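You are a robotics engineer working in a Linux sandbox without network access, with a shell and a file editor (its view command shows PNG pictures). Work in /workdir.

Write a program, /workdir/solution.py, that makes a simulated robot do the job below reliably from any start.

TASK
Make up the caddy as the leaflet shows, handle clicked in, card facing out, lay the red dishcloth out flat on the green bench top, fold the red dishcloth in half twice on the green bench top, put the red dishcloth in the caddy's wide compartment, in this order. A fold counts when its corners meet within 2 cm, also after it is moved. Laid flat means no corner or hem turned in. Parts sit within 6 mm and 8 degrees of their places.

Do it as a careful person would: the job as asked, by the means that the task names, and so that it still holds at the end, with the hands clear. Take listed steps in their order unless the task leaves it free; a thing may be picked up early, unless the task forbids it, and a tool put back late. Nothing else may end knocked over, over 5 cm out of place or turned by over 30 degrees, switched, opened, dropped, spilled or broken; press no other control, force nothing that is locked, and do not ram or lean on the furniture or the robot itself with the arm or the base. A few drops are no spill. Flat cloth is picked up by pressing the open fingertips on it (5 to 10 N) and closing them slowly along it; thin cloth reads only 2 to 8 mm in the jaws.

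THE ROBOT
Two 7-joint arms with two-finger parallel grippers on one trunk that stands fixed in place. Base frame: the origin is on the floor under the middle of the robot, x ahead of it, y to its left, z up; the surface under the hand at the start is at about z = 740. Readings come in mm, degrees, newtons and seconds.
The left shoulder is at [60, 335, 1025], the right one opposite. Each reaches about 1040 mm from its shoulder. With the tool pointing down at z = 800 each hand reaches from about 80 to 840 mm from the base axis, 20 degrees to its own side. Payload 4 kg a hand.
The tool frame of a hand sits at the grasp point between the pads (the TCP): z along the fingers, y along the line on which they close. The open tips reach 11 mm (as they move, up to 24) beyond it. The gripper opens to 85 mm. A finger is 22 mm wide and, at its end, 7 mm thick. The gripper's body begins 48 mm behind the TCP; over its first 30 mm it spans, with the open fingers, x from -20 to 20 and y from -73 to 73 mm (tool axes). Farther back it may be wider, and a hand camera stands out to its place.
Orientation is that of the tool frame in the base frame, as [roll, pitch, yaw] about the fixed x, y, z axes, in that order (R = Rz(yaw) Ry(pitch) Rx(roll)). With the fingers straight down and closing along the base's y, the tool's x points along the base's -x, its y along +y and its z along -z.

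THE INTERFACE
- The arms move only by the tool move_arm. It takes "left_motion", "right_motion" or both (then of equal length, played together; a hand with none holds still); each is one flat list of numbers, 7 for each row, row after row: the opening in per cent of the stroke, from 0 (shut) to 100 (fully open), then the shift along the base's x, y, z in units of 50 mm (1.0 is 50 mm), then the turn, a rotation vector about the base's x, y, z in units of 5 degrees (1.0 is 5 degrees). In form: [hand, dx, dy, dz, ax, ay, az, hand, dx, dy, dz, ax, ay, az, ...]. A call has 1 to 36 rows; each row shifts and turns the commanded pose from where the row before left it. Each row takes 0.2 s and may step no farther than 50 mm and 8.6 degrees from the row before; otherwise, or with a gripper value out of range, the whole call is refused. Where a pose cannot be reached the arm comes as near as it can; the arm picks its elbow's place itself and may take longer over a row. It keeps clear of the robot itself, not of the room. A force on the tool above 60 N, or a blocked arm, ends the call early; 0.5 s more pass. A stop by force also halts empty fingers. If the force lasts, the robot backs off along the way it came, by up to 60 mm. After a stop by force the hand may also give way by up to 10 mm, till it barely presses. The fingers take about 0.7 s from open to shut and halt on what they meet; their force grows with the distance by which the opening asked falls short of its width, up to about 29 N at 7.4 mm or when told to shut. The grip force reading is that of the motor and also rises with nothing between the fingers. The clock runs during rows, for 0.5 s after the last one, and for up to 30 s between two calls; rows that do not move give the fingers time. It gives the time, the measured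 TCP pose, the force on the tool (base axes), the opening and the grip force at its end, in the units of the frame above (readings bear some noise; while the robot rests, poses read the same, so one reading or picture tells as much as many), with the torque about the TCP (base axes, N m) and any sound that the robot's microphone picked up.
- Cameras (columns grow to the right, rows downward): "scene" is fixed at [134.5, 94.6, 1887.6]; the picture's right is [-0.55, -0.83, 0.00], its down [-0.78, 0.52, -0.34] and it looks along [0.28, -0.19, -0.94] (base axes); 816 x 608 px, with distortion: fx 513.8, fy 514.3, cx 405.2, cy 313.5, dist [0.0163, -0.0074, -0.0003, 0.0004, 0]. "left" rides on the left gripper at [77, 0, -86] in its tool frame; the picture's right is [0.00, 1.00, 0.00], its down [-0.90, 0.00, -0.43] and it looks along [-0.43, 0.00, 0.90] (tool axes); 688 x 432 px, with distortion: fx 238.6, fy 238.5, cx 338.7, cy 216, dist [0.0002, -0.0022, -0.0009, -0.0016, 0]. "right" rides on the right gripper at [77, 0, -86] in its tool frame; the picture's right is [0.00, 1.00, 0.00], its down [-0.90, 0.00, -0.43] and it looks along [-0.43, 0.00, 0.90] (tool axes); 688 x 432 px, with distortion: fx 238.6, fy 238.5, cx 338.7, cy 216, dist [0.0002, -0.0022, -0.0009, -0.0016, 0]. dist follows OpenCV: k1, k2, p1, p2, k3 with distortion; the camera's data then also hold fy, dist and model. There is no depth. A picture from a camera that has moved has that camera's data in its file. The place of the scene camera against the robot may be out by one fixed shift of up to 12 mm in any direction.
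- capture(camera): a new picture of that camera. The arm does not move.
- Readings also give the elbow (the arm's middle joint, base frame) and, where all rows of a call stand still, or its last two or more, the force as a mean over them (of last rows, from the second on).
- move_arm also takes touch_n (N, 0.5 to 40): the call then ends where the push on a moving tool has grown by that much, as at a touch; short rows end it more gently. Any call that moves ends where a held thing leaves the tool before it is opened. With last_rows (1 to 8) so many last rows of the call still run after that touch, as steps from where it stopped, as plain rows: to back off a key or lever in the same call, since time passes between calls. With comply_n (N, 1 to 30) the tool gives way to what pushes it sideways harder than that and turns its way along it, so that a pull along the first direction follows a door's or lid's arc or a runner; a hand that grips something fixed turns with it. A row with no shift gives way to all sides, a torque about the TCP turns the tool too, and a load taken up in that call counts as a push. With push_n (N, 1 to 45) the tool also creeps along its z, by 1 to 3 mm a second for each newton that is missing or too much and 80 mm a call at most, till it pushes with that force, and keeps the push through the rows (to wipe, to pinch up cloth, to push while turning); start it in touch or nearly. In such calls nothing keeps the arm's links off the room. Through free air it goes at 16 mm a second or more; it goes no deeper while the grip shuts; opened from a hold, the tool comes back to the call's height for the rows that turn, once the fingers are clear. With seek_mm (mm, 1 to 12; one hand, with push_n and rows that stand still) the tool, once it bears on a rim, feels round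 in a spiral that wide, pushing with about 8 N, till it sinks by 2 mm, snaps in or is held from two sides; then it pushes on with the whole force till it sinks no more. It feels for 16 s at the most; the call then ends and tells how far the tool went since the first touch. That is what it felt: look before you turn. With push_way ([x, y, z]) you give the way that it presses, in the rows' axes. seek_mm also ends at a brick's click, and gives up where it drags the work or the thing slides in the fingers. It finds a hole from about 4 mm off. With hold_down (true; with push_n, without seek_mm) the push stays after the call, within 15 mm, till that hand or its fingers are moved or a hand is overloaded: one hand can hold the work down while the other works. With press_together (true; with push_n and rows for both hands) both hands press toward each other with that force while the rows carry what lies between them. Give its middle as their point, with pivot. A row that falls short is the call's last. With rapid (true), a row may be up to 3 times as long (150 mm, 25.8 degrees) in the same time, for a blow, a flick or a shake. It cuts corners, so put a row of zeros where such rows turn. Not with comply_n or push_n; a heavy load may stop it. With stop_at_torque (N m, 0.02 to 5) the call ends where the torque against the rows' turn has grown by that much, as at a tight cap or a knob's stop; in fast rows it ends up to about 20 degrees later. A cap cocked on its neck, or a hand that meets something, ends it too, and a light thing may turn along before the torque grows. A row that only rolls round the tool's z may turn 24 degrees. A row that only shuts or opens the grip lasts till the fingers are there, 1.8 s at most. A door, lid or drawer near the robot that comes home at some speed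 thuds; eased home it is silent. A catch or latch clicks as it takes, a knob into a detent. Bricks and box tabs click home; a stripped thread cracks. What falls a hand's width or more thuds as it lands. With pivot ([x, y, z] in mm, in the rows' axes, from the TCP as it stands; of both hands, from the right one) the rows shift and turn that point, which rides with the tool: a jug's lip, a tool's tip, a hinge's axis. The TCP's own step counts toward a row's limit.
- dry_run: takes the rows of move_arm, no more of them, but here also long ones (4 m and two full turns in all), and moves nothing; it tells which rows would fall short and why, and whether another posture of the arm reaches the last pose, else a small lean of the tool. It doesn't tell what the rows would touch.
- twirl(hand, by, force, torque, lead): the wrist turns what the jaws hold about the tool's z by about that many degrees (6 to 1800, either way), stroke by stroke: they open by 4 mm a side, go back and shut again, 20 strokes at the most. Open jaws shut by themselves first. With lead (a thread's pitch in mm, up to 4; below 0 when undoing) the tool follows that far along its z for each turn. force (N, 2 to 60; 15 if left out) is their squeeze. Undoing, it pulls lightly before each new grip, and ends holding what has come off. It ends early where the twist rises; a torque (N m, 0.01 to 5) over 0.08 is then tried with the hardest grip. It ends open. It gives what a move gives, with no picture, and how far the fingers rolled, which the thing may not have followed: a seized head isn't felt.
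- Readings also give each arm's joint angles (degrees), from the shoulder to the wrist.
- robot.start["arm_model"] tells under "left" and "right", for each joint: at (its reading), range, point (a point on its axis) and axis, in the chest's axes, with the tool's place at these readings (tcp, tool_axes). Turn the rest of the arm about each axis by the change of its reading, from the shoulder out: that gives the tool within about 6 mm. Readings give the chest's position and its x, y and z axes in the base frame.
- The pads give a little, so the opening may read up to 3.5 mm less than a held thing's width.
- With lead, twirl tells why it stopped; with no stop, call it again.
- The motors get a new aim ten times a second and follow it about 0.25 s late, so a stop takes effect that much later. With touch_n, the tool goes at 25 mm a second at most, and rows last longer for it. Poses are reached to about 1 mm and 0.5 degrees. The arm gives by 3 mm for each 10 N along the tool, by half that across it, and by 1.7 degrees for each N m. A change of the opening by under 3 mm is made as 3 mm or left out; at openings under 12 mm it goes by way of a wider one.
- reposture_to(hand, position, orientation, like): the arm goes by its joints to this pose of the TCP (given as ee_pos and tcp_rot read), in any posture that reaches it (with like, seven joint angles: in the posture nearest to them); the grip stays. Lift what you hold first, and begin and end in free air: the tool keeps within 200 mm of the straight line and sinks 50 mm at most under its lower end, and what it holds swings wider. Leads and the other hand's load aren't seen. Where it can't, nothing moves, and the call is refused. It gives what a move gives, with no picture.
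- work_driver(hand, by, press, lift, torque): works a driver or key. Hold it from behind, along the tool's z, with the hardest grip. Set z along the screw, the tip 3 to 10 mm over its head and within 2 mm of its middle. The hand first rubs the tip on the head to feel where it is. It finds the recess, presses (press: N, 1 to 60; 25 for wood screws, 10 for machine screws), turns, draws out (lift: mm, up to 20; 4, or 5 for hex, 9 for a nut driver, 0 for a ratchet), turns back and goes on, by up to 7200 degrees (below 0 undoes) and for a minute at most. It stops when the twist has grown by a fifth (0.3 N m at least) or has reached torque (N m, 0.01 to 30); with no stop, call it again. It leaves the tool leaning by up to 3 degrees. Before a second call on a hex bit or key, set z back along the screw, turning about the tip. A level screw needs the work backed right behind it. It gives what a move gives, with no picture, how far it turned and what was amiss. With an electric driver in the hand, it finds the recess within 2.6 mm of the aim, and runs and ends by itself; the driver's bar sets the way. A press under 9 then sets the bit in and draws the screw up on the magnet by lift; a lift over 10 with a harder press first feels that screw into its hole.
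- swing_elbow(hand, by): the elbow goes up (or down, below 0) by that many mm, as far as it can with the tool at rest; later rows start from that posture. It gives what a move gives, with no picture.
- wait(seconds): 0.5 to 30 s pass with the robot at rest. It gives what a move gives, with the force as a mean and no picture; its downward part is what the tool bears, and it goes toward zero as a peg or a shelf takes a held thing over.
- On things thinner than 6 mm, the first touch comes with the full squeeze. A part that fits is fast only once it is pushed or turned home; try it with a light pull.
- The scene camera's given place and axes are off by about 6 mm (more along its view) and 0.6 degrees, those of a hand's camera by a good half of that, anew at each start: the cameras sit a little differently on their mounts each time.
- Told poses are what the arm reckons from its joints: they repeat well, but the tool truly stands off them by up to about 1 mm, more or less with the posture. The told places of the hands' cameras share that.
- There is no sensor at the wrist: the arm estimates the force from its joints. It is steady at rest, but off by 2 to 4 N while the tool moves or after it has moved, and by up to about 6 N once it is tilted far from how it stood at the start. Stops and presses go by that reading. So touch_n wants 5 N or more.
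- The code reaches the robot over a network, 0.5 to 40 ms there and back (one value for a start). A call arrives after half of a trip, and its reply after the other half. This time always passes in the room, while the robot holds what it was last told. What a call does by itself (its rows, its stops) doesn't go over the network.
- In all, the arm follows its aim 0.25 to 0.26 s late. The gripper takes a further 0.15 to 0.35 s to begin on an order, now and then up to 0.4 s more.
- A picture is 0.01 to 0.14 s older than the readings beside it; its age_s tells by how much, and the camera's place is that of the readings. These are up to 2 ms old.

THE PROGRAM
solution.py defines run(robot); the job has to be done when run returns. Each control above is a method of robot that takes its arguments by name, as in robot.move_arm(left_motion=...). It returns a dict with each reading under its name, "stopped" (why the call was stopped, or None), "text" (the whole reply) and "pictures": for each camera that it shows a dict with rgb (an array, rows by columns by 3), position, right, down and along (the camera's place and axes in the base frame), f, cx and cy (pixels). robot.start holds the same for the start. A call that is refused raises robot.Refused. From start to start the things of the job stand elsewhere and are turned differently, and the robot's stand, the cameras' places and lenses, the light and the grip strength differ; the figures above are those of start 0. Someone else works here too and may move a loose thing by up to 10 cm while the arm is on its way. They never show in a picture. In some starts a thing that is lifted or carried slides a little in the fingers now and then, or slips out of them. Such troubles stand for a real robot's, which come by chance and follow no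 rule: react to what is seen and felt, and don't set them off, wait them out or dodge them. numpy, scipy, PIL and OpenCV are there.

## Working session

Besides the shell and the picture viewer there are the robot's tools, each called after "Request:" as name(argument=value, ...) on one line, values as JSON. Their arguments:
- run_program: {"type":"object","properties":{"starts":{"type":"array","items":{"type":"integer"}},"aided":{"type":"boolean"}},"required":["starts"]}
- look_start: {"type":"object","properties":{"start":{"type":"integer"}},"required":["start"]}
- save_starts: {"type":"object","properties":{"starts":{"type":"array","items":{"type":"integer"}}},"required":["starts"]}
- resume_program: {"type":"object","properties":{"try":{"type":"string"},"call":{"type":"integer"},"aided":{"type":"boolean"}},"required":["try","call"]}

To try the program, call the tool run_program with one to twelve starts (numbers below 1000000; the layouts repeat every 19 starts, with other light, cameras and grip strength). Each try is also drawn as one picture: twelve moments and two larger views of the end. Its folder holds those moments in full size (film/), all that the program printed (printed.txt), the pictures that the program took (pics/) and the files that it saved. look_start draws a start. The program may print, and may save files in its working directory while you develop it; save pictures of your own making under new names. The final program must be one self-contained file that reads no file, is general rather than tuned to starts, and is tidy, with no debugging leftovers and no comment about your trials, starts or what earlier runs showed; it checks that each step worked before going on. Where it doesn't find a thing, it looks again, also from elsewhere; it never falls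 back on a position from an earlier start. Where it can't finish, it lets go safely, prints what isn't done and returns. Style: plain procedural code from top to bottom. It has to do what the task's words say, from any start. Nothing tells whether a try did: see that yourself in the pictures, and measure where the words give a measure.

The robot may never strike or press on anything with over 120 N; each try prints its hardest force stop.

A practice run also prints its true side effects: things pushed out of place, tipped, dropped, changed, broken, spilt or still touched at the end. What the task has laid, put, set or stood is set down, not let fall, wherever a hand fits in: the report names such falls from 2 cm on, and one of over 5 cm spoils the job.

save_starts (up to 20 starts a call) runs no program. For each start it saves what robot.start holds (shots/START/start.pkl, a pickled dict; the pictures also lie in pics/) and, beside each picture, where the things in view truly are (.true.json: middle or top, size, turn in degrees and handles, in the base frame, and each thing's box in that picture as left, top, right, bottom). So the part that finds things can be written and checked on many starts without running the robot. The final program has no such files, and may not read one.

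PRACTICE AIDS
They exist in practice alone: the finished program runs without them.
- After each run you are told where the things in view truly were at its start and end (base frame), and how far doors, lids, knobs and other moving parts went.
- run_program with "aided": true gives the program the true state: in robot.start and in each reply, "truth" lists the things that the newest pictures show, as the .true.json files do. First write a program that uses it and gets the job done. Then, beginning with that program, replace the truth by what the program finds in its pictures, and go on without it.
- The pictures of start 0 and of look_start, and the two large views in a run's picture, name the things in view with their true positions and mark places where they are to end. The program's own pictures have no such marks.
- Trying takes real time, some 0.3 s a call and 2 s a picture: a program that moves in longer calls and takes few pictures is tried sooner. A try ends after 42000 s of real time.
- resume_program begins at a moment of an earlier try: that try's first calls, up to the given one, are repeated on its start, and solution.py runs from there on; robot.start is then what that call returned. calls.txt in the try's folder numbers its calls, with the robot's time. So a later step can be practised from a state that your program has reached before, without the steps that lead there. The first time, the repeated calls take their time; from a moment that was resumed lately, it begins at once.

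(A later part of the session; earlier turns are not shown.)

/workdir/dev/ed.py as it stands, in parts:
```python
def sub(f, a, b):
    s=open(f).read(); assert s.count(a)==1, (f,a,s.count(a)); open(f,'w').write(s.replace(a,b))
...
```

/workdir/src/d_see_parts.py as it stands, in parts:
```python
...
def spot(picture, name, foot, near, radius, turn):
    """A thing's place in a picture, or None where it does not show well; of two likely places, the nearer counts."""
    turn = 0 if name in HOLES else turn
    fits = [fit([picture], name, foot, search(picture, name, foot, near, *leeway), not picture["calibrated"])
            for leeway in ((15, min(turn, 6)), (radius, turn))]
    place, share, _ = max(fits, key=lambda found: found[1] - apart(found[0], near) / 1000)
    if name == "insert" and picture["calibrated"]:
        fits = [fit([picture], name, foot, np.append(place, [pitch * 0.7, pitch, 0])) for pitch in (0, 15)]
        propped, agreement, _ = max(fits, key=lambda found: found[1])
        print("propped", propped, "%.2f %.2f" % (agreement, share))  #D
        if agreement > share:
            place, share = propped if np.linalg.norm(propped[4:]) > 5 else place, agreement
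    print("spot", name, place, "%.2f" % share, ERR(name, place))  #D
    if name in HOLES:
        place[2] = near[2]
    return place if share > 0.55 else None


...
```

```bash
cd /workdir && cat src/g_cloth.py
```

```text
# ---------------------------------------------------------------- handling the cloth

def view_cloth(hand="left", z=1045.0):
    """The cloth as a hand sees it from above; looks again where it is not wholly in the picture."""
    set_opening(hand, 85)
    rest(other(hand))
    for rise in (0, 20, 70, 70):
        cloth = see_cloth(look(hand, [*state["cloth"], BENCH_Z], z + rise, 180), state["cloth"])
        SHOW(cloth)  #D
        state["cloth"] = state["middle"] if cloth is None else (cloth["outline"].min(0) + cloth["outline"].max(0)) / 2
        if cloth is not None and (cloth["whole"] or rise == 70):
            return cloth
    raise Trouble("the dishcloth is not to be seen")


def slide_fingers(hands, opening, drift=None, **options):
    """Opens or shuts the fingers slowly; the hands drift by a level step or sway in their places."""
    count = max(1, int(abs(state["opening"][hands[0]] - opening) / 4))
    plan = {}
    for hand in hands:
        sway = 0.75 * tool_axes(here(hand))[:2, 1]
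        steps = [sway * (-1) ** i * (1 + (i > 0)) if drift is None else np.asarray(drift) / count for i in range(count)]
        plan[hand] = [row(hand, here(hand), shifted(here(hand), step), w)
                      for step, w in zip(steps, np.linspace(state["opening"][hand], opening, count + 1)[1:])]
        plan[hand] += [row(hand, here(hand), here(hand), opening)] * 2
        set_opening(hand, opening)
        state["holds"].pop(hand, None)
    play(plan, **options)


def touch_pose(hand, place, yaw, lean=(0.0, 0.0)):
    """The pose that sets both fingertips on a place; far off or close by, the tool leans across its closing line."""
    p = pose(place, BENCH_Z + TIP, yaw, lean)
    way = heading(yaw) * np.sign(heading(yaw) @ (p[:2] - SHOULDER[hand][:2]))
    for _ in range(22):
        p[4:] += way * (1 if stretch_of(hand, p) > 705 else -1 if cramped(hand, p) else 0)
    return shifted(p, -18 * tool_axes(p)[:2, 2])


def approach(spots):
    """Paths that bring hands to just over their poses, from their own sides, and an idle hand out of the way."""
    paths = {}
    for hand in HANDS:
        up = within_reach(hand, at_height(here(hand), max(here(hand)[2], 930)))
        if hand in spots:
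            p = spots[hand]
            aside = shifted(at_height(p, 950), 110 * SIDE_OF[hand] * LEFTWARD)
            paths[hand] = [up, within_reach(hand, aside), within_reach(hand, at_height(p, 870)), shifted(p, dz=24)]
        elif hand not in state["holds"]:
            paths[hand] = [up] + [rest_pose(hand)] * 3
    return paths


def press_on(spots, opening, press):
    """Sets the open fingertips down on the cloth and presses."""
    move_both({h: [shifted(p, dz=4 - (opening - 42) / 4.5)] for h, p in spots.items()}, speed=25, touch_n=10)
    play({h: [row(h, here(h), here(h))] * 3 for h in spots}, push_n=press)


def come_over(spots, opening):
    for hand in spots:
        set_opening(hand, opening)
    if any(cramped(h, p) for h, p in spots.items()) or not can_follow(approach(spots)):
        raise Setback("the arms do not reach that part of the dishcloth")
    move_both(approach(spots))


def pinch(spots, opening=42.0, press=7.0, drift=None, ridge_z=None):
    """Closes the fingertips along the cloth, or at a height on a ridge in it, and lifts a little; a hand that misses tries again."""
    come_over(spots, opening)
    for extra in (0, 1, 2):
        if extra:
            grip(list(spots), opening + 6 * extra)
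        if ridge_z and not extra:
            move_both({h: [at_height(p, ridge_z)] for h, p in spots.items()}, speed=50)
            slide_fingers(list(spots), 0)
        else:
            press_on(spots, opening + 6 * extra, press + extra)
            slide_fingers(list(spots), 0, drift, push_n=press + extra)
        print("pinch", [(h, here(h), width(h)) for h in spots]); TC()  #D
        move_both({h: [shifted(here(h), dz=22)] for h in spots}, speed=60)
        print("   lifted", [width(h) for h in spots])  #D
        state["holds"].update({h: 0.5 for h in spots if width(h) > 1.6})
        spots = {h: p for h, p in spots.items() if h not in state["holds"]}
        if not spots:
            return
    raise Slipped("the fingers get no hold of the dishcloth")


def raise_ridge(spots):
    """Pushes both layers of doubled cloth up into a ridge that runs through two spots; gives the height to take it at."""
    hand = max(HANDS, key=lambda h: spots[h][0])
    middle = np.mean([p[:2] + 18 * tool_axes(p)[:2, 2] for p in spots.values()], 0)
    spot = {hand: touch_pose(hand, middle, spots[hand][3])}
    come_over(spot, 66)
    press_on(spot, 66, 6)
    slide_fingers([hand], 22, push_n=6)
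    z = here(hand)[2] + 7
    move(hand, shifted(here(hand), dz=60), speed=100)
    print("ridge", z); take(hand); TC()  #D
    return z


def release(hands, opening=32.0):
    """Opens the fingers just over the bench so that the pinched lip falls forward, and draws them out from under it."""
    opening_paths, leaving_paths = {}, {}
    for hand in hands:
        set_opening(hand, opening)
        state["holds"].pop(hand, None)
        slope = max(0, -tool_axes(here(hand))[0, 2])
        opening_paths[hand] = [shifted(here(hand), d * AHEAD, d - 2 + 2 * d * slope) for d in (2, 4, 6)]
        clear = shifted(opening_paths[hand][-1], (5 + 45 * slope) * AHEAD, 50 * (1 - slope))
        leaving_paths[hand] = [within_reach(hand, clear), within_reach(hand, pose(clear, 930, clear[3], clear[4:] * [0, 1]))]
    move_both(opening_paths, speed=18)
    move_both(leaving_paths, speed=150)


def spread(way):
    """Undoes both pinches on the bench: the rear fingers hold the cloth while the front ones draw the ridge flat."""
    play({h: [row(h, here(h), here(h))] * 7 for h in HANDS}, push_n=8)
    slide_fingers(HANDS, 50, 25 * way, push_n=9)
    move_both({h: [shifted(here(h), 18 * way)] for h in HANDS}, speed=30, push_n=6)
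    move_both({h: [shifted(here(h), dz=100)] for h in HANDS}, speed=150)


def put_cloth_down():
    """Lowers whatever the hands still hold of the cloth onto the free part of the bench, and lets go."""
    holding = [hand for hand in HANDS if hand in state["holds"]]
    state["holds"].clear()
    for hand in HANDS:
        if hand not in holding:
            set_opening(hand, 60)
            withdraw(hand)
    if holding:
        middle = np.mean([here(hand)[:2] for hand in holding], 0)
        shift = state["middle"] + [50, 0] - middle
        over = {h: at_height(shifted(here(h), shift), max(here(h)[2], 900)) for h in holding}
        with suppress(Setback):
            move_both({h: [within_reach(h, p), within_reach(h, at_height(p, 790))] for h, p in over.items()})
            release(holding, 50)
        state["cloth"] = state["middle"]
    for hand in holding:
        set_opening(hand, 60)
        withdraw(hand)


# ---------------------------------------------------------------- carrying the cloth in both hands

def toe_in(span, yaws):
    """How far the fingers of two hands lean together when close; most where a camera lies between them."""
    return 0 if span >= 180 else 5 if span >= 150 or yaws["left"] - yaws["right"] > 90 else max(11, (148 - span) / 3.5)


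def abreast(middle, span, z, yaws, lean=0.0, line=LEFTWARD):
    """Poses of both hands a span apart along a line, with their fingers leaning ahead."""
    return {hand: within_reach(hand, pose(middle + side * span / 2 * line, z, yaws[hand],
                                          lean * AHEAD - side * toe_in(span, yaws) * line))
            for hand, side in SIDE_OF.items()}


def as_paths(stations):
    return {hand: [station[hand] for station in stations] for hand in HANDS}


def hand_span():
    return np.linalg.norm((here("left") - here("right"))[:2])


def lane():
    """How far to the left the cloth is laid down."""
    return np.clip(0, state["middle"][1] - 70, state["middle"][1] + 70)


def lifting(holds, yaws, top):
    """The stations on which two hands lift the cloth and turn to stand abreast over the middle of the lane."""
    middle, line = (holds["left"] + holds["right"])[:2] / 2, (holds["left"] - holds["right"])[:2]
    return [abreast(middle + share * ([state["middle"][0], lane()] - middle), np.linalg.norm(line), 860 + share * (top - 860),
                    {hand: holds[hand][3] + share * (yaws[hand] - holds[hand][3]) for hand in HANDS},
                    line=heading(angle_of(line) + share * wrap(90 - angle_of(line))))
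            for share in np.linspace(0, 1, 4)]


def laying(path, span, yaws):
    """The stations along a path, each of whose points is a way behind the front edge, y, a height and a lean."""
    return [abreast(np.array([state["front"] + x, y]), span, z, yaws, lean) for x, y, z, lean in path]


def drawing_in(length, y, end):
    """The path on which doubled cloth is drawn in over the bench's front edge, so that no hem lands on its tip.

    The fingers point back along the cloth, since a bend at their tips would shift the layers against each other.
    """
    return [(-32, y, 795 + length, 0), (-30, y, 722 + length, -8), (32, y, 688 + length, -36), (145, y, 779, -45), (end, y, 772, -45)]


def spreading_out(way, top, end=272):
    """The path on which cloth is laid down by its hem; going ahead, it is drawn in over the bench's front edge."""
    if way[0] > 0:
        path = (-32, top, 0), (-32, 955, 0), (70, 872, 5), (200, 810, 15), (end - 10, 803, 20), (end, 790, 20), (end, 767, 0)
    else:
        path = (355, 1008, 0), (295, 975, 0), (98, 805, -20), (88, 790, -20), (88, 767, 0)
    return [(x, lane(), z, lean) for x, z, lean in path]


def plan_carry(places, turns, path, lean=0.0):
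    """The poses at which to pinch two places and the yaws at which to lay them down along a path, if the arms can."""
    line = places["left"] - places["right"]
    span = np.linalg.norm(line)
    for left_yaw, right_yaw in ((270, 90), (270, 270), (90, 90), (90, 270))[:3 + (span > 225)]:
        yaws, spots = {"left": left_yaw, "right": right_yaw}, {}
        for hand, side in SIDE_OF.items():
            wanted, easy = yaws[hand] + turns[hand], easy_yaw(hand, places[hand])
            yaw = np.clip(wanted, easy - 158, easy + 158)
            toe = side * toe_in(span, yaws) * unit(line)
            p = touch_pose(hand, places[hand], yaw, lean * left_of(-unit(line)) - toe)
            if abs(yaw - wanted) < 15 and not cramped(hand, p):
                spots[hand] = p
        if len(spots) == 2:
            coming, going = approach(spots), as_paths(lifting(spots, yaws, path[0][2]) + laying(path, span, yaws))
            if can_follow({hand: coming[hand] + going[hand] for hand in HANDS}):
                return spots, yaws
    return None


def plan_across(right, left, insets, path, lean=0.0):
    """The plan for carrying the cloth by a line across it, pinched so far in from the line's ends."""
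    along = unit(left - right)
    places = {"right": right + insets[0] * along, "left": left - insets[1] * along}
    return plan_carry(places, dict.fromkeys(HANDS, wrap(angle_of(along) - 90)), path, lean)


def carry(yaws, path, longest=0.0):
    """Lets the cloth hang from both hands, draws it taut up to a longest span, and lays it down along a path."""
    top = path[0][2]
    move_both(as_paths(lifting({hand: here(hand) for hand in HANDS}, yaws, top)), speed=180)
    span = longest or hand_span() - 2
    if longest > hand_span() + 12:
        taut = abreast(np.array([state["middle"][0], lane()]), longest, top, yaws)
        if move_both(as_paths([taut]), speed=25, touch_n=7)["stopped"]:
            span = hand_span() - 8
        print("stretch", longest, hand_span(), force("left"), force("right"))  #D
    stations = laying(path, span, yaws)
    move_both(as_paths(stations[:1]), speed=180)
    print("hangs", [(here(h), width(h)) for h in HANDS]); TC()  #D
    move_both(as_paths(stations[1:]), speed=140)
    print("laid", [(here(h), width(h)) for h in HANDS]); TC()  #D


# ---------------------------------------------------------------- laying the cloth out

def lay_by_hem(cloth, last_way):
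    """Takes the best hem, other than the one held last, near both its ends and lays the cloth out; gives the way."""
    choices = [(hem["worth"] + 25 * way[0] - 10 * (hem["into"] @ way) + 60 * min(0, hem["into"] @ last_way), hem, way)
               for hem in hems_of(cloth) for way in (AHEAD, -AHEAD) if hem["into"] @ way < 0.45]
    for worth, hem, way in sorted(choices, key=lambda choice: -choice[0]):
        print("hem", [(p["place"], p["corner"]) for p in hem["pinches"]], "len %d worth %d" % (hem["length"], worth), way)  #D
        pinches = dict(zip(HANDS, hem["pinches"][::-int(way[0])]))
        path = spreading_out(way, 1020 if hem["length"] > SIDE - 45 else 1080)
        plan = plan_carry({hand: pinches[hand]["place"] for hand in HANDS},
                          {hand: wrap(angle_of(pinches[hand]["into"]) - angle_of(-way)) for hand in HANDS}, path)
        if plan:
            pinch(plan[0])
            carry(plan[1], path, hem["length"] + 2)
            spread(way)
            return way
    return None


def trail(cloth, place, along, opening):
    """Lets the cloth hang by a place and draws it to one side, so that its lowest corner trails; gives the hand."""
    hand = "left" if place[1] > 0 else "right"
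    way = SIDE_OF[hand] * LEFTWARD
    turn = angle_of(-way) - angle_of(tip_of(cloth, place - cloth["middle"])["inward"])
    start, end = state["middle"] - 160 * way, state["middle"] + 215 * way
    yaw, last = min(((y, y + turn + k) for y in angle_of(along) + 90 + np.arange(-540, 541, 180) for k in (-360, 0, 360)),
                    key=lambda yaws: abs(yaws[1] - yaws[0]) + abs(yaws[1] - 180 - 90 * SIDE_OF[hand]) / 2 + 100 * sum(
                        twist_of(hand, pose(xy, 0, y)) for xy, y in ((place, yaws[0]), (start, yaws[1]), (end, yaws[1]))))
    print("trail", hand, place, yaw, last)  #D
    pinch({hand: touch_pose(hand, place, yaw)}, opening)
    travel(hand, shifted(here(hand), dz=200), pose(start, 1165, last))
    TC()  #D
    travel(hand, pose(state["middle"] + 80 * way, 960, last), pose(end, 860, last), speed=180)
    return hand


def open_out(cloth, place, along, opening=42.0):
    """Trails the cloth from one hand, takes it near its tail with the other, and lays it down stretched between them.

    Where the tail is too short for that, the cloth is left lying with its tail drawn out.
    """
    hand = trail(cloth, place, along, opening)
    free, way = other(hand), SIDE_OF[hand] * LEFTWARD
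    set_opening(free, 85)
    tail = state["middle"] - 60 * way
    cloth = see_cloth(look(free, [*tail, BENCH_Z], 970, 180), tail)
    SHOW(cloth)  #D
    if cloth is None:
        raise Slipped("the dishcloth is not where it was drawn to")
    held = here(hand)[:3] + TIP * tool_axes(here(hand))[:, 2]
    beside = [c for c in cloth["corners"] if 235 < np.linalg.norm(held - [*c["tip"], BENCH_Z]) < SIDE and free_hem(cloth, c)[0] > 60]
    if beside:
        place, along = place_by_corner(cloth, beside[0])
    else:
        place, along = place_by_tail(cloth, tip_of(cloth, -way)["tip"])
    if np.linalg.norm(place - held[:2]) < 170:
        print("no trail")  #D
        travel(hand, at_height(shifted(here(hand), -20 * way), 790))
        return release([hand], 50)
    print("second", len(beside), place, along, np.linalg.norm(held - [*place, BENCH_Z]))  #D
    pinch({free: touch_pose(free, place, nearest_yaw(free, place, angle_of(along) + 90, near=180 + 90 * SIDE_OF[free]))})
    turn = wrap(90 - angle_of(here("left") - here("right")))
    yaws = {h: np.clip(here(h)[3] + turn, 180 - 55 * side - 150, 180 - 55 * side + 150) for h, side in SIDE_OF.items()}
    carry(yaws, spreading_out(AHEAD, 1100, 295), min(np.linalg.norm(held - [*place, BENCH_Z]) + 10, 320))
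    release(HANDS, 50)


def turn_over(cloth):
    """Lays the cloth on its other face, with a deep flap on top that falls open when it is next lifted."""
    middle, way, size = rectangle_of(cloth, AHEAD)
    line = middle - (size[0] / 2 - 95) * way
    ticks = section(cloth, line, left_of(way))[0]
    path = drawing_in(170, lane(), 260)
    plan = plan_across(line + ticks[0] * left_of(way), line + ticks[-1] * left_of(way), (16, 16), path)
    if plan:
        print("turn over")  #D
        pinch(plan[0])
        carry(plan[1], path)
        release(HANDS)


def lay_out_flat():
    """Works on the cloth until it is seen to lie flat; gives that view. A narrow pinch takes one layer of several."""
    way, best, stale = np.zeros(2), 0.0, 0
    for _ in range(ROUNDS):
        cloth = view_cloth()
        if lies_flat(cloth):
            return cloth
        share = cloth["area"] / SIDE ** 2
        best, stale = (share, 0) if share > best + 0.03 else (best, stale + 1)
        try:
            if is_pack(cloth) and stale % 3 < 2:
                print("unfold")  #D
                way = AHEAD
                open_out(cloth, *place_on_top(cloth), opening=34)
            elif stale > 3 and share > 0.85:
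                way, best = AHEAD, 0.0
                turn_over(cloth)
            else:
                stuck = stale > 2 and share <= 0.85
                way = None if stuck else lay_by_hem(cloth, way)
                if way is None:
                    way, best = AHEAD, 0.0 if stuck else best
                    corners = cloth["corners"] + [tip_of(cloth)]
                    open_out(cloth, *place_by_corner(cloth, corners[stale % len(corners)]))
            state["cloth"] = np.array([state["middle"][0] + 10, lane()])
        except Setback as setback:
            print("SETBACK", setback)  #D
            way = np.zeros(2)
            put_cloth_down()
    raise Trouble("the dishcloth does not come to lie flat")


# ---------------------------------------------------------------- folding and stowing

def check_folded(cloth, breadth, leeway):
    """Makes sure that the cloth is a rectangle of half its length and this breadth, with no layer jutting out."""
    size = rectangle_of(cloth, AHEAD)[2]
    print("FOLDED", size, "%.2f" % (cloth["area"] / (SIDE / 2 * breadth)), "jut %.1f" % jut_of(cloth)); TC()  #D
    if max(jut_of(cloth), size[0] - SIDE / 2 - 3, size[1] - breadth - 7) > leeway or cloth["area"] < 0.43 * SIDE * breadth:
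        raise Setback("the dishcloth's corners do not meet")
    return cloth


def fold(plan, path, doubled):
    """Picks the cloth up by its middle line and lays it down in half, with the fold ahead; gives the view of it."""
    if not plan:
        raise Setback("the arms do not reach the dishcloth's middle line")
    pinch(plan[0], ridge_z=raise_ridge(plan[0]) if doubled else None)
    take("right")  #D
    carry(plan[1], path)
    release(HANDS)
    state["cloth"] = np.array([state["front"] + path[-1][0] - 60, path[-1][1]])
    return view_cloth(z=1000)


def fold_first(cloth):
    path = drawing_in(117, lane(), max(195, 480 - state["front"]))
    plan = plan_across(*fold_line(cloth, AHEAD), (16, 16), path)
    return check_folded(fold(plan, path, doubled=False), SIDE, 18)


def fold_second(cloth, leeway):
    path = drawing_in(105, 25, max(180, 440 - state["front"]))
    plan = plan_across(*fold_line(cloth, -LEFTWARD), (21, 19), path)
    return check_folded(fold(plan, path, doubled=True), SIDE / 2, leeway)


def stow(cloth):
    """Draws the caddy up to the folded cloth, takes the cloth by its fold and draws it in over the caddy's rim.

    The near fingers stay on the flat of the cloth while the far ones push all its layers up against them.
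    """
    rest("left")
    bring_caddy(np.array([state["front"] + 165, cloth["outline"][:, 1].min() - 200, -180]), BY_POCKET, state["caddy"][:2])
    cloth = check_folded(view_cloth(z=1000), SIDE / 2, 22)
    middle, way, _ = rectangle_of(cloth, AHEAD)
    lip = middle + (section(cloth, middle, way)[0][-1] - 20) * way
    ticks = section(cloth, lip - 20 * way, left_of(way))[0]
    x, y = on(state["caddy"], (155, 0)) - [state["front"], 0]
    path = [(x - 35, lane(), 925, 0), (x - 35, y, 925, 0), (x - 35, y, 868, 0), (x + 15, y, 832, 0), (x + 65, y, 787, 0), (x + 132, y, 778, 0)]
    plan = plan_across(lip + ticks[0] * left_of(way), lip + ticks[-1] * left_of(way), (20, 20), path, -5)
    if not plan:
        raise Setback("the arms do not reach the dishcloth's fold")
    pinch(plan[0], opening=72, press=6, drift=-35 * way)
    carry(plan[1], path)
    release(HANDS)
    state["cloth"] = on(state["caddy"], (60, 0))
    cloth = check_folded(view_cloth("right", 980), SIDE / 2, 18)
    if np.abs(cloth["outline"] - on(state["caddy"], (50, 0))).max() > 112:
        raise Setback("the dishcloth does not lie within the wide compartment")


def clear_caddy():
    """Takes the cloth out of the caddy, if it lies there, and stands the caddy aside."""
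    cloth = view_cloth("right")
    middle = on(state["caddy"], (60, 0))
    places = np.argwhere(cv2.erode(cloth["mask"], disc(25)))[:, ::-1] + cloth["origin"]
    distances = np.linalg.norm(places - middle, axis=1)
    if np.any(distances < 55):
        pinch({"right": shifted(touch_pose("right", places[distances.argmin()], 180), dz=10)}, 36)
        travel("right", at_height(here("right"), 1170))
        put_cloth_down()
    park_caddy()


def fold_and_stow_cloth():
    """Lays the cloth out, folds it twice and stows it; where a step goes wrong, begins anew with laying it out."""
    stowing = False
    for attempt in range(ATTEMPTS):
        try:
            if stowing:
                clear_caddy()
            stowing = False
            state["step"] = 1
            cloth = lay_out_flat()
            print("FLAT"); TC()  #D
            state["step"] = 2
            cloth = fold_second(fold_first(cloth), 12.5 + 1.5 * attempt)
            state["step"], stowing = 3, True
            return stow(cloth)
        except Setback as setback:
            print("SETBACK", setback)  #D
            put_cloth_down()
    raise Trouble("the dishcloth does not stay folded")


# ---------------------------------------------------------------- the job

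def let_go_safely():
    """Sets down whatever is held and takes the hands clear, as far as the arms allow."""
    try:
        if state["step"] == 0 and "left" in state["holds"]:
            set_back(*state["taken"])
        put_cloth_down()
    except (Trouble, state["robot"].Refused):
        grip(HANDS, 85)


def run(robot):
    state.clear()
    state.update(robot=robot, step=0, holds={}, mount={hand: np.zeros(6) for hand in HANDS},
                 opening={hand: 85.0 for hand in HANDS})
    note(robot.start)
    try:
        make_up_caddy()
        fold_and_stow_cloth()
        print("Done: the caddy is made up and the folded dishcloth lies in its wide compartment.")
    except (Trouble, robot.Refused) as trouble:
        let_go_safely()
        print(f"Stopped, as {trouble}. Not done: {'; '.join(STEPS[state['step']:])}.")
```

```bash
cd /workdir && cat dev/build.py dev/e29.py dev/e17.py dev/st.py dev/e28.py dev/ed.py; cat dev/lr.sh
```

```text
import sys, glob, re
src = ''.join(open(f).read() for f in sorted(glob.glob('/workdir/src/*.py')))
if len(sys.argv) > 1:
    src = src.replace('def run(robot):', 'def real_run(robot):') + open('/workdir/dev/devwrap.py').read() + open('/workdir/dev/common.py').read() + ''.join(open(a).read() for a in sys.argv[1:])
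else:
    src = re.sub(r'(?m)^.*  #D\n', '', src).replace('except Setback as setback:', 'except Setback:')
compile(src, 'solution.py', 'exec')
open('/workdir/solution.py', 'w').write(src)
def dev_main(robot):
    global fold_and_stow_cloth
    inner = fold_and_stow_cloth
    def fold_and_stow_cloth():
        print("STATE", {k: state[k] for k in ("front", "middle", "tray edge", "caddy", "mount", "tray", "right end")})
        print("PARTS", {n: TRUE(n) for n in PARTS})
        inner()
    real_run(robot)
    print("PARTS", {n: TRUE(n) for n in PARTS})
def dev_main(robot):
    dev_init(robot); make_up_caddy(); take("scene")
    for n in PARTS: print("end", n, TRUE(n))

def restore(robot):
    dev_init(robot); state.update({'front': np.int64(227), 'middle': np.array([407. , -84.2]), 'tray edge': np.float64(156.39902838692166), 'caddy': np.array([ 393.9, -459.9,   -0.5]), 'mount': {'left': np.array([-2. ,  2.8, -3.8, -0.2, -0.1,  0. ]), 'right': np.array([-1.1,  3.4,  3.6, -0.1, -0.2,  0.1])}, 'tray': np.array([433.3, 267.5,   0.3]), 'right end': np.int64(-635)}); state["cloth"] = np.array([402.0, -14.0])
def OC(): return np.array(T("red dishcloth")["own_corners"])
def dev_main(robot):
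    restore(robot)
    fold_and_stow_cloth(); print("DONE"); TC()
ROUNDS = 5
def sub(f, a, b):
    s=open(f).read(); assert s.count(a)==1, (f,a,s.count(a)); open(f,'w').write(s.replace(a,b))
def cut(f, a, b, new):
    s=open(f).read(); i=s.index(a); j=s.index(b,i) if b else len(s); open(f,'w').write(s[:i]+new+s[j:])
A,B,C,D,E,F,G=['/workdir/src/'+n+'.py' for n in 'a_head b_motion c_camera d_see_parts e_assembly f_see_cloth g_cloth'.split()]
#!/bin/bash
# newest run: log and its last pictures
r=$(ls -d runs/* | tail -1); date; echo $r; grep -v juts $r/log.txt | cut -c1-190
python dev/pm.py 3 0.8 $(basename $r | sed 's/start//'):$(ls $r/p[0-9]*.png | sed 's/.*p0*\([0-9]*\).png/\1/' | tail -${1:-6} | paste -sd,)
```

```bash
cd /workdir && python - <<'EOF'
import sys; sys.path.insert(0,'dev')
from ed import *
sub(D, "np.append(place, [pitch * 0.7, pitch, 0])) for pitch in (0, 15)]", "np.append(place, [abs(pitch) * 0.7, pitch, 0])) for pitch in (0, 15, -15)]")
EOF
cat dev/v11.py; cat dev/common.py dev/devwrap.py; ls runs/044_start57 | head -30; ls runs/044_start57/*.json 2>/dev/null | head
```

```text
import sys,re,glob,time; sys.path.insert(0,'/workdir')
from dev.viz import *
g={}; exec(''.join(open(f).read() for f in sorted(glob.glob('/workdir/src/*.py')))+open('/workdir/dev/devwrap.py').read().replace('_log = open("log.txt", "w")','_log=open("/dev/null","w")'),g)
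g['print']=lambda *a: print(*a,end=' ' if a[0]=='propped' else '\n'); g['ERR']=lambda *a:''
np.set_printoptions(precision=1,suppress=True,linewidth=200)

for run,foot in (('044_start57',746),('044_start65',746),('044_start60',744)):
    run='runs/'+run; log=open(run+'/log.txt').read()
    spots={int(m[1]):np.array(m[2].split(),float) for m in re.finditer(r'\[(\d+) [\d.]+\] spot insert \[(.*?)\]',log)}
    cal={m[2]:(int(m[1]),np.array(m[3].split(),float)) for m in re.finditer(r'\[(\d+) [\d.]+\] calibrate (\w+) \[.*?\] [\d.]+ \[(.*?)\]',log)}
    for r in shots(run):
        if r['n'] not in spots or r['n']<40 or r['n']>64: continue
        p=g['remounted'](pic(r),cal['left'][1]); p['calibrated']=True; print(run[-2:],r['n'],end=' '); g['spot'](p,'insert',foot,spots[r['n']][:3],100,15)

run='runs/043_start51'
for r in shots(run):
    if r['n'] in (190,200,202,204,206,208,210,212):
        p=pic(r); p['calibrated']=True; t=time.time(); print(r['n'],end=' '); g['spot'](p,'fallen pad',743,np.array([363,157,0.]),280,90); print(time.time()-t)


# ======== dev ========
import time as _time, pickle as _pickle, builtins as _b, sys as _sys
np.set_printoptions(precision=1, suppress=True, linewidth=220)
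_log = open("log.txt", "w")
def print(*a, **k):
    _b.print("[%d %.1f]" % (_N[0], state.get("reply", {}).get("time_s", 0)), *a, file=_log); _log.flush()
_N = [0]; _REC = []
class _Proxy:
    def __init__(s, r): s.r = r; s.start = r.start; s.Refused = r.Refused; s.truth = {t["name"]: t for t in r.start.get("truth", [])}
    def __getattr__(s, name):
        f = getattr(s.r, name)
        def call(**kw):
            out = f(**kw); _N[0] += 1
            for t in out.get("truth", []) or []: s.truth[t["name"]] = t
            rec = {k: v for k, v in out.items() if k not in ("pictures",)}
            rec.update(call=name, n=_N[0], kw=kw, wall=_time.time(), who=[fr.f_code.co_name for fr in _frames()])
            if name == "capture":
                p = dict(out["pictures"][kw["camera"]]); cv2.imwrite("p%03d.png" % _N[0], np.ascontiguousarray(p.pop("rgb")[:, :, ::-1])); rec["pic"] = p
            with open("rec.pkl", "ab") as fh: _pickle.dump(rec, fh)
            if out.get("stopped") and "as was asked" not in out["stopped"]: print("STOP", out["stopped"][:110])
            return out
        return call
def _frames():
    f = _sys._getframe(2); o = []
    while f and len(o) < 7: o.append(f); f = f.f_back
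    return o
def T(name): return state["robot"].truth.get(name)
def TC():
    c = T("red dishcloth")
    if c:
        oc = np.array(c["own_corners"]); d = [int(np.linalg.norm(oc[i] - oc[j])) for i, j in ((0, 1), (1, 2), (2, 3), (3, 0), (0, 2), (1, 3))]
        print("      cloth", " ".join("%d,%d,%d" % (x, y, z - 740) for x, y, z in oc), "d", d, "open", c["lies_open"])
def SHOW(cloth):
    if cloth is None: return print("   see: nothing")
    c = T("red dishcloth"); oc = np.array(c["own_corners"]) if c else np.zeros((4, 3))
    def who(k): d = np.linalg.norm(oc[:, :2] - k["tip"], axis=1); return "%d:%.0f/f%.0f" % (d.argmin(), d.min(), k["flaw"])
    print("   see: area %.2f" % (cloth["area"] / SIDE ** 2), "whole" if cloth["whole"] else "CUT", [who(k) for k in cloth["all corners"]], "open", c and c["lies_open"])
def dev_init(robot):
    state.update(robot=robot, step=0, holds={}, mount={c: np.zeros(6) for c in ('left', 'right', 'scene')}, opening={h: (robot.start[h + "_width"] if robot.start[h + "_grasp_force"] < 8 else 0) for h in HANDS}); note(robot.start)
def run(robot):
    import traceback
    try: dev_main(_Proxy(robot))
    except Exception: print(traceback.format_exc()); _b.print("EXC", traceback.format_exc()[-300:])
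NAMES = {"insert": "white caddy insert", "handle": "teal caddy handle", "brush": "pot brush", "tub": "scouring powder tub", "bottle": "dish gel bottle", "card": "combo price card", "pad": "green scouring pad", "caddy": "teal caddy", "tray": "caddy parts tray"}
def tplace(name):
    t = T(NAMES[name])
    if not t: return np.full(3, np.nan)
    p = np.array([*t["centre"][:2], t["yaw"]], float)
    if name == "caddy":
        w = T("caddy's wide compartment"); p[:2] = on(p, (0, -11.5))
        if w: p[:2] = (p[:2] + on(np.array([*w["top"][:2], p[2]]), (-50, 0))) / 2
    return p
def ERR(name, place):
    d = place[:3] - tplace(name.replace("fallen ", "")); d[2] = wrap(d[2]); return d
def TRUE(name):
    t = T(NAMES[name])
    if not t: return None
    c = tplace("caddy"); d = tplace(name) - c
    return np.array([d[:2] @ heading(c[2]), d[:2] @ heading(c[2] + 90), wrap(d[2])]), t["tilt"], t["foot_top_z"]
calls.txt
film
film.png
log.txt
p004.png
p006.png
p008.png
p010.png
p012.png
p014.png
p016.png
p018.png
p028.png
p030.png
p033.png
p035.png
p037.png
p039.png
p041.png
p043.png
p045.png
p054.png
p056.png
p058.png
p060.png
p062.png
p064.png
p066.png
pics
printed.txt
```

```bash
cd /workdir && for r in 044_start57 044_start65 044_start60 043_start51 042_start32; do echo "== $r"; grep -nE "calibrate|bench|heap|=====|SLIPPED|spot insert|spot caddy" runs/$r/log.txt | cut -c1-200 | head -22; done
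```

```text
== 044_start57
1:[4 16.6] spot insert [438.2 287.4  -4.6] 1.00 [ 3.2  2.4 -0.6]
2:[6 21.5] spot caddy [ 422.  -230.7 -129. ] 0.80 [ 1.7 -5.2 -0. ]
3:[16 36.6] calibrate right [ 419.3 -227.3 -128.8] 0.74 [-3.8 -0.5  4.3 -0.2 -0.1 -0.1] [-1.  -1.8  0.2]
4:[16 36.6] bench 221 -638
5:[16 36.6] heap [ 388. -110.] [609.  77.]
6:[18 41.1] spot caddy [ 419.4 -227.4 -128.8] 0.78 [-0.9 -2.   0.2]
8:[28 57.2] spot caddy [ 369.8 -291.4  -90. ] 1.00 [-0.9 -1.4 -0. ]
9:[30 59.0] heap [ 392. -129.] [611.  76.]
10:[41 77.9] calibrate left [ 371.6 -289.   -90.4] 0.78 [ 5.7  2.8  7.3  0.4 -0.8 -0.2] [ 0.9  1.  -0.4]
11:[41 77.9] ===== insert
12:[43 81.1] spot caddy [ 371.  -288.1  -90.6] 0.94 [ 0.3  1.9 -0.6]
13:[45 85.0] spot insert [435.1 284.8  -4.8] 0.56 [ 0.1 -0.2 -0.8]
16:[51 95.1] SLIPPED [457.6 281.9 943.  175.2  15.2  -1.1] (array([-566. ,   83.2,   88. ]), 11, [746.0, 819.0])
17:[54 100.1] spot caddy [ 371.4 -288.1  -90.5] 0.88 [ 0.6  1.9 -0.5]
18:[56 104.6] spot insert [454.2 276.4  -1.9] 0.48 [0.2 0.4 0.1]
19:[58 107.2] spot insert [454.2 277.4  -2. ] 0.64 [0.2 1.4 0. ]
20:[60 110.9] spot insert [455.1 276.2  -1.7] 0.43 [1.1 0.2 0.3]
21:[62 113.5] spot insert [455.4 276.8  -2. ] 0.64 [ 1.4  0.8 -0. ]
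22:[64 119.6] spot insert [455.1 276.4  -1.7] 0.51 [1.1 0.4 0.3]
23:[66 122.2] spot insert [455.5 276.6  -2.1] 0.63 [ 1.5  0.6 -0.1]
== 044_start65
1:[4 17.3] spot insert [538.3 460.5   2.7] 1.00 [ 1.3  2.5 -0.3]
2:[6 22.8] spot caddy [ 550.1 -209.1  -18.6] 1.00 [-2.4  4.7  0.4]
3:[16 38.2] calibrate right [ 549.7 -213.2  -18.6] 1.00 [ 1.9  1.  -8.5 -0.1  0.2  0.2] [-2.8  0.6  0.4]
4:[16 38.2] bench 318 -488
5:[16 38.2] heap [460.   3.] [663. 219.]
6:[18 40.1] spot caddy [ 549.4 -213.   -18.5] 0.99 [-3.1  0.8  0.5]
8:[28 58.1] spot caddy [ 466.9 -175.   -89.9] 1.00 [-2.3  0.   0.1]
9:[30 60.0] heap [458.   3.] [663. 215.]
10:[41 79.2] calibrate left [ 469.2 -174.6  -90. ] 0.98 [ 2.7 -1.4  3.  -0.1  0.1 -0.3] [-0.1  0.4 -0. ]
11:[41 79.2] ===== insert
12:[43 82.4] spot caddy [ 468.9 -174.5  -90. ] 1.00 [-0.3  0.5 -0. ]
13:[45 86.7] spot insert [537.6 458.1   3.1] 0.99 [0.6 0.1 0.1]
16:[51 96.6] SLIPPED [560.5 459.5 942.1 183.2  14.7   1. ] (array([-636. ,   88.8,   94. ]), 14, [746.0, 821.0])
17:[54 102.4] spot caddy [ 469.3 -174.4  -89.9] 1.00 [0.1 0.6 0.1]
18:[56 106.7] spot insert [559.  461.9   3.9] 0.32 [ 1.   0.9 -0.1]
19:[58 108.6] spot insert [559.4 462.    3.9] 0.54 [ 1.4  1.  -0.1]
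20:[60 113.9] spot insert [561.2 462.8   4. ] 0.43 [ 3.2  1.8 -0. ]
21:[62 121.0] spot insert [559.5 461.6   3.8] 0.40 [ 1.5  0.6 -0.2]
22:[64 128.1] spot insert [559.2 462.2   3.8] 0.35 [ 1.2  1.2 -0.2]
23:[66 130.0] spot insert [559.4 461.8   3.9] 0.52 [ 1.4  0.8 -0.1]
== 044_start60
1:[4 17.3] spot insert [453.1 406.7   3. ] 1.00 [3.1 2.7 0. ]
2:[6 22.0] spot caddy [ 435.6 -151.9 -182.1] 1.00 [-2.6 -0.3 -0.1]
3:[16 37.9] calibrate right [ 437.3 -153.1 -182.2] 1.00 [ 1.7 -4.8  3.  -0.2 -0.2  0.1] [-0.9 -1.5 -0.2]
4:[16 37.9] bench 222 -537
5:[16 37.9] heap [312. -32.] [526. 166.]
6:[18 43.9] spot caddy [ 438.  -153.5 -182.3] 1.00 [-0.2 -1.8 -0.3]
8:[28 62.3] spot caddy [ 369.6 -213.2  -90.4] 0.98 [-0.2 -1.2 -0.4]
9:[30 64.3] heap [316. -49.] [526. 161.]
10:[41 83.4] calibrate left [ 369.8 -212.   -90.4] 0.97 [ 1.4 -0.8  3.7 -0.4  0.   0.2] [ 0.1  0.  -0.4]
11:[41 83.4] ===== insert
12:[43 86.7] spot caddy [ 370.  -212.   -90.5] 0.98 [ 0.2 -0.  -0.5]
13:[45 90.7] spot insert [450.8 404.7   2.9] 1.00 [ 0.8  0.7 -0.1]
18:[60 114.3] spot insert [ 372.  -100.5  -90.3] 0.25 [ 2.  -1.5 -0.3]
19:[62 116.3] spot insert [372.  -99.3 -90.2] 0.31 [ 2.  -0.3 -0.2]
20:[64 121.1] spot insert [ 371.6 -101.6  -90.2] 0.31 [ 1.6 -2.6 -0.2]
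21:[66 127.5] spot insert [ 369.8 -101.1  -90.3] 0.32 [-0.2 -2.1 -0.3]
22:[68 134.7] spot insert [ 372.3 -100.4  -90.3] 0.29 [ 2.3 -1.4 -0.3]
23:[70 136.7] spot insert [372.1 -99.3 -90.2] 0.28 [ 2.1 -0.3 -0.2]
== 043_start51
1:[4 17.9] spot insert [462.7 401.    2.5] 1.00 [ 2.7 -4.  -0.5]
2:[6 24.0] spot caddy [ 417.8 -141.   -13.4] 0.88 [ 1.5 -1.5 -0.4]
3:[16 39.9] calibrate right [ 415.5 -140.4  -13.6] 0.86 [-0.6  0.2 -2.5 -0.5  0.   0.2] [-0.8 -0.9 -0.6]
4:[16 39.9] bench 220 -538
5:[16 39.9] heap [418. -50.] [637. 129.]
6:[18 42.0] spot caddy [ 415.5 -140.5  -13.6] 0.88 [-0.9 -1.  -0.6]
8:[28 60.1] spot caddy [ 370.  -230.2  -90.4] 1.00 [ 0.3 -1.2 -0.4]
9:[30 61.8] heap [423. -85.] [630. 124.]
10:[32 63.5] spot caddy [ 370.  -230.3  -90.4] 1.00 [ 0.3 -1.3 -0.4]
12:[42 76.2] spot caddy [ 369.7 -264.7  -90.3] 1.00 [-0.1 -0.7 -0.3]
13:[44 77.9] heap [422. -85.] [626. 127.]
14:[55 97.2] calibrate left [ 368.6 -263.4  -90.2] 0.98 [-2.9  1.   1.7 -0.1 -0.1  0. ] [-1.1  0.6 -0.2]
15:[55 97.2] ===== insert
16:[57 100.4] spot caddy [ 369.  -263.6  -90.2] 1.00 [-0.7  0.4 -0.2]
17:[59 104.5] spot insert [460.5 404.5   2.6] 1.00 [ 0.5 -0.5 -0.4]
22:[74 129.0] spot insert [ 369.7 -156.   -90.6] 1.00 [-0.3  0.   0.4]
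23:[74 129.0] ===== handle
24:[76 132.7] spot caddy [ 368.8 -263.4  -90.2] 1.00 [-0.9  0.6 -0.2]
28:[83 147.4] SLIPPED [526.8 407.5 909.2 272.7   0.1   0.1] (array([-673. ,  156.2,   93. ]), 0, [746.0, 876.0])
29:[86 153.2] spot caddy [ 368.8 -263.3  -90.1] 1.00 [-1.   0.7 -0.1]
36:[102 182.3] ===== brush
37:[104 185.7] spot insert [ 368.5 -154.1  -90.2] 1.00 [-0.5 -0.1 -0.2]
== 042_start32
1:[4 17.1] spot insert [460.2 406.2   2.6] 1.00 [ 0.2  1.2 -0.4]
2:[6 22.4] spot caddy [ 415.3 -143.6  -13.7] 0.90 [-1.  -4.2 -0.7]
3:[16 38.8] calibrate right [ 414.5 -139.5  -13.6] 0.86 [-2.6 -0.7 -6.3 -0.4  0.  -0.3] [-1.8 -0.  -0.6]
4:[16 38.8] bench 218 -537
5:[16 38.8] heap [414. -50.] [637. 129.]
6:[18 40.9] spot caddy [ 414.7 -139.3  -13.5] 0.87 [-1.7  0.2 -0.5]
8:[28 58.7] spot caddy [ 366.3 -229.6  -90.3] 1.00 [-0.9 -0.6 -0.3]
9:[30 60.4] heap [422. -84.] [628. 124.]
10:[32 62.2] spot caddy [ 366.4 -229.1  -90.3] 1.00 [-0.8 -0.1 -0.3]
12:[42 74.9] spot caddy [ 368.  -262.9  -89.9] 1.00 [-0.7  0.1  0.1]
13:[44 76.6] heap [421. -84.] [624. 127.]
14:[55 96.3] calibrate left [ 368.3 -261.7  -89.8] 1.00 [ 0.4 -0.3 -8.  -0.1  0.  -0. ] [-0.5  1.3  0.2]
15:[55 96.3] ===== insert
16:[57 99.6] spot caddy [ 368.3 -261.8  -89.7] 1.00 [-0.4  1.2  0.3]
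17:[59 103.9] spot insert [459.6 405.3   2.7] 1.00 [-0.4  0.3 -0.3]
23:[77 132.0] spot insert [ 367.4 -152.7  -89.8] 1.00 [-0.6  0.3  0.2]
24:[77 132.0] ===== handle
25:[79 136.4] spot caddy [ 368.2 -261.5  -89.8] 1.00 [-0.5  1.5  0.2]
32:[95 165.5] ===== brush
33:[97 168.8] spot insert [ 366.2 -152.1  -89.6] 1.00 [-0.8  0.9  0.4]
39:[112 196.4] ===== tub
40:[114 198.1] spot insert [ 366.3 -152.3  -89.6] 0.93 [-0.7  0.7  0.4]
```

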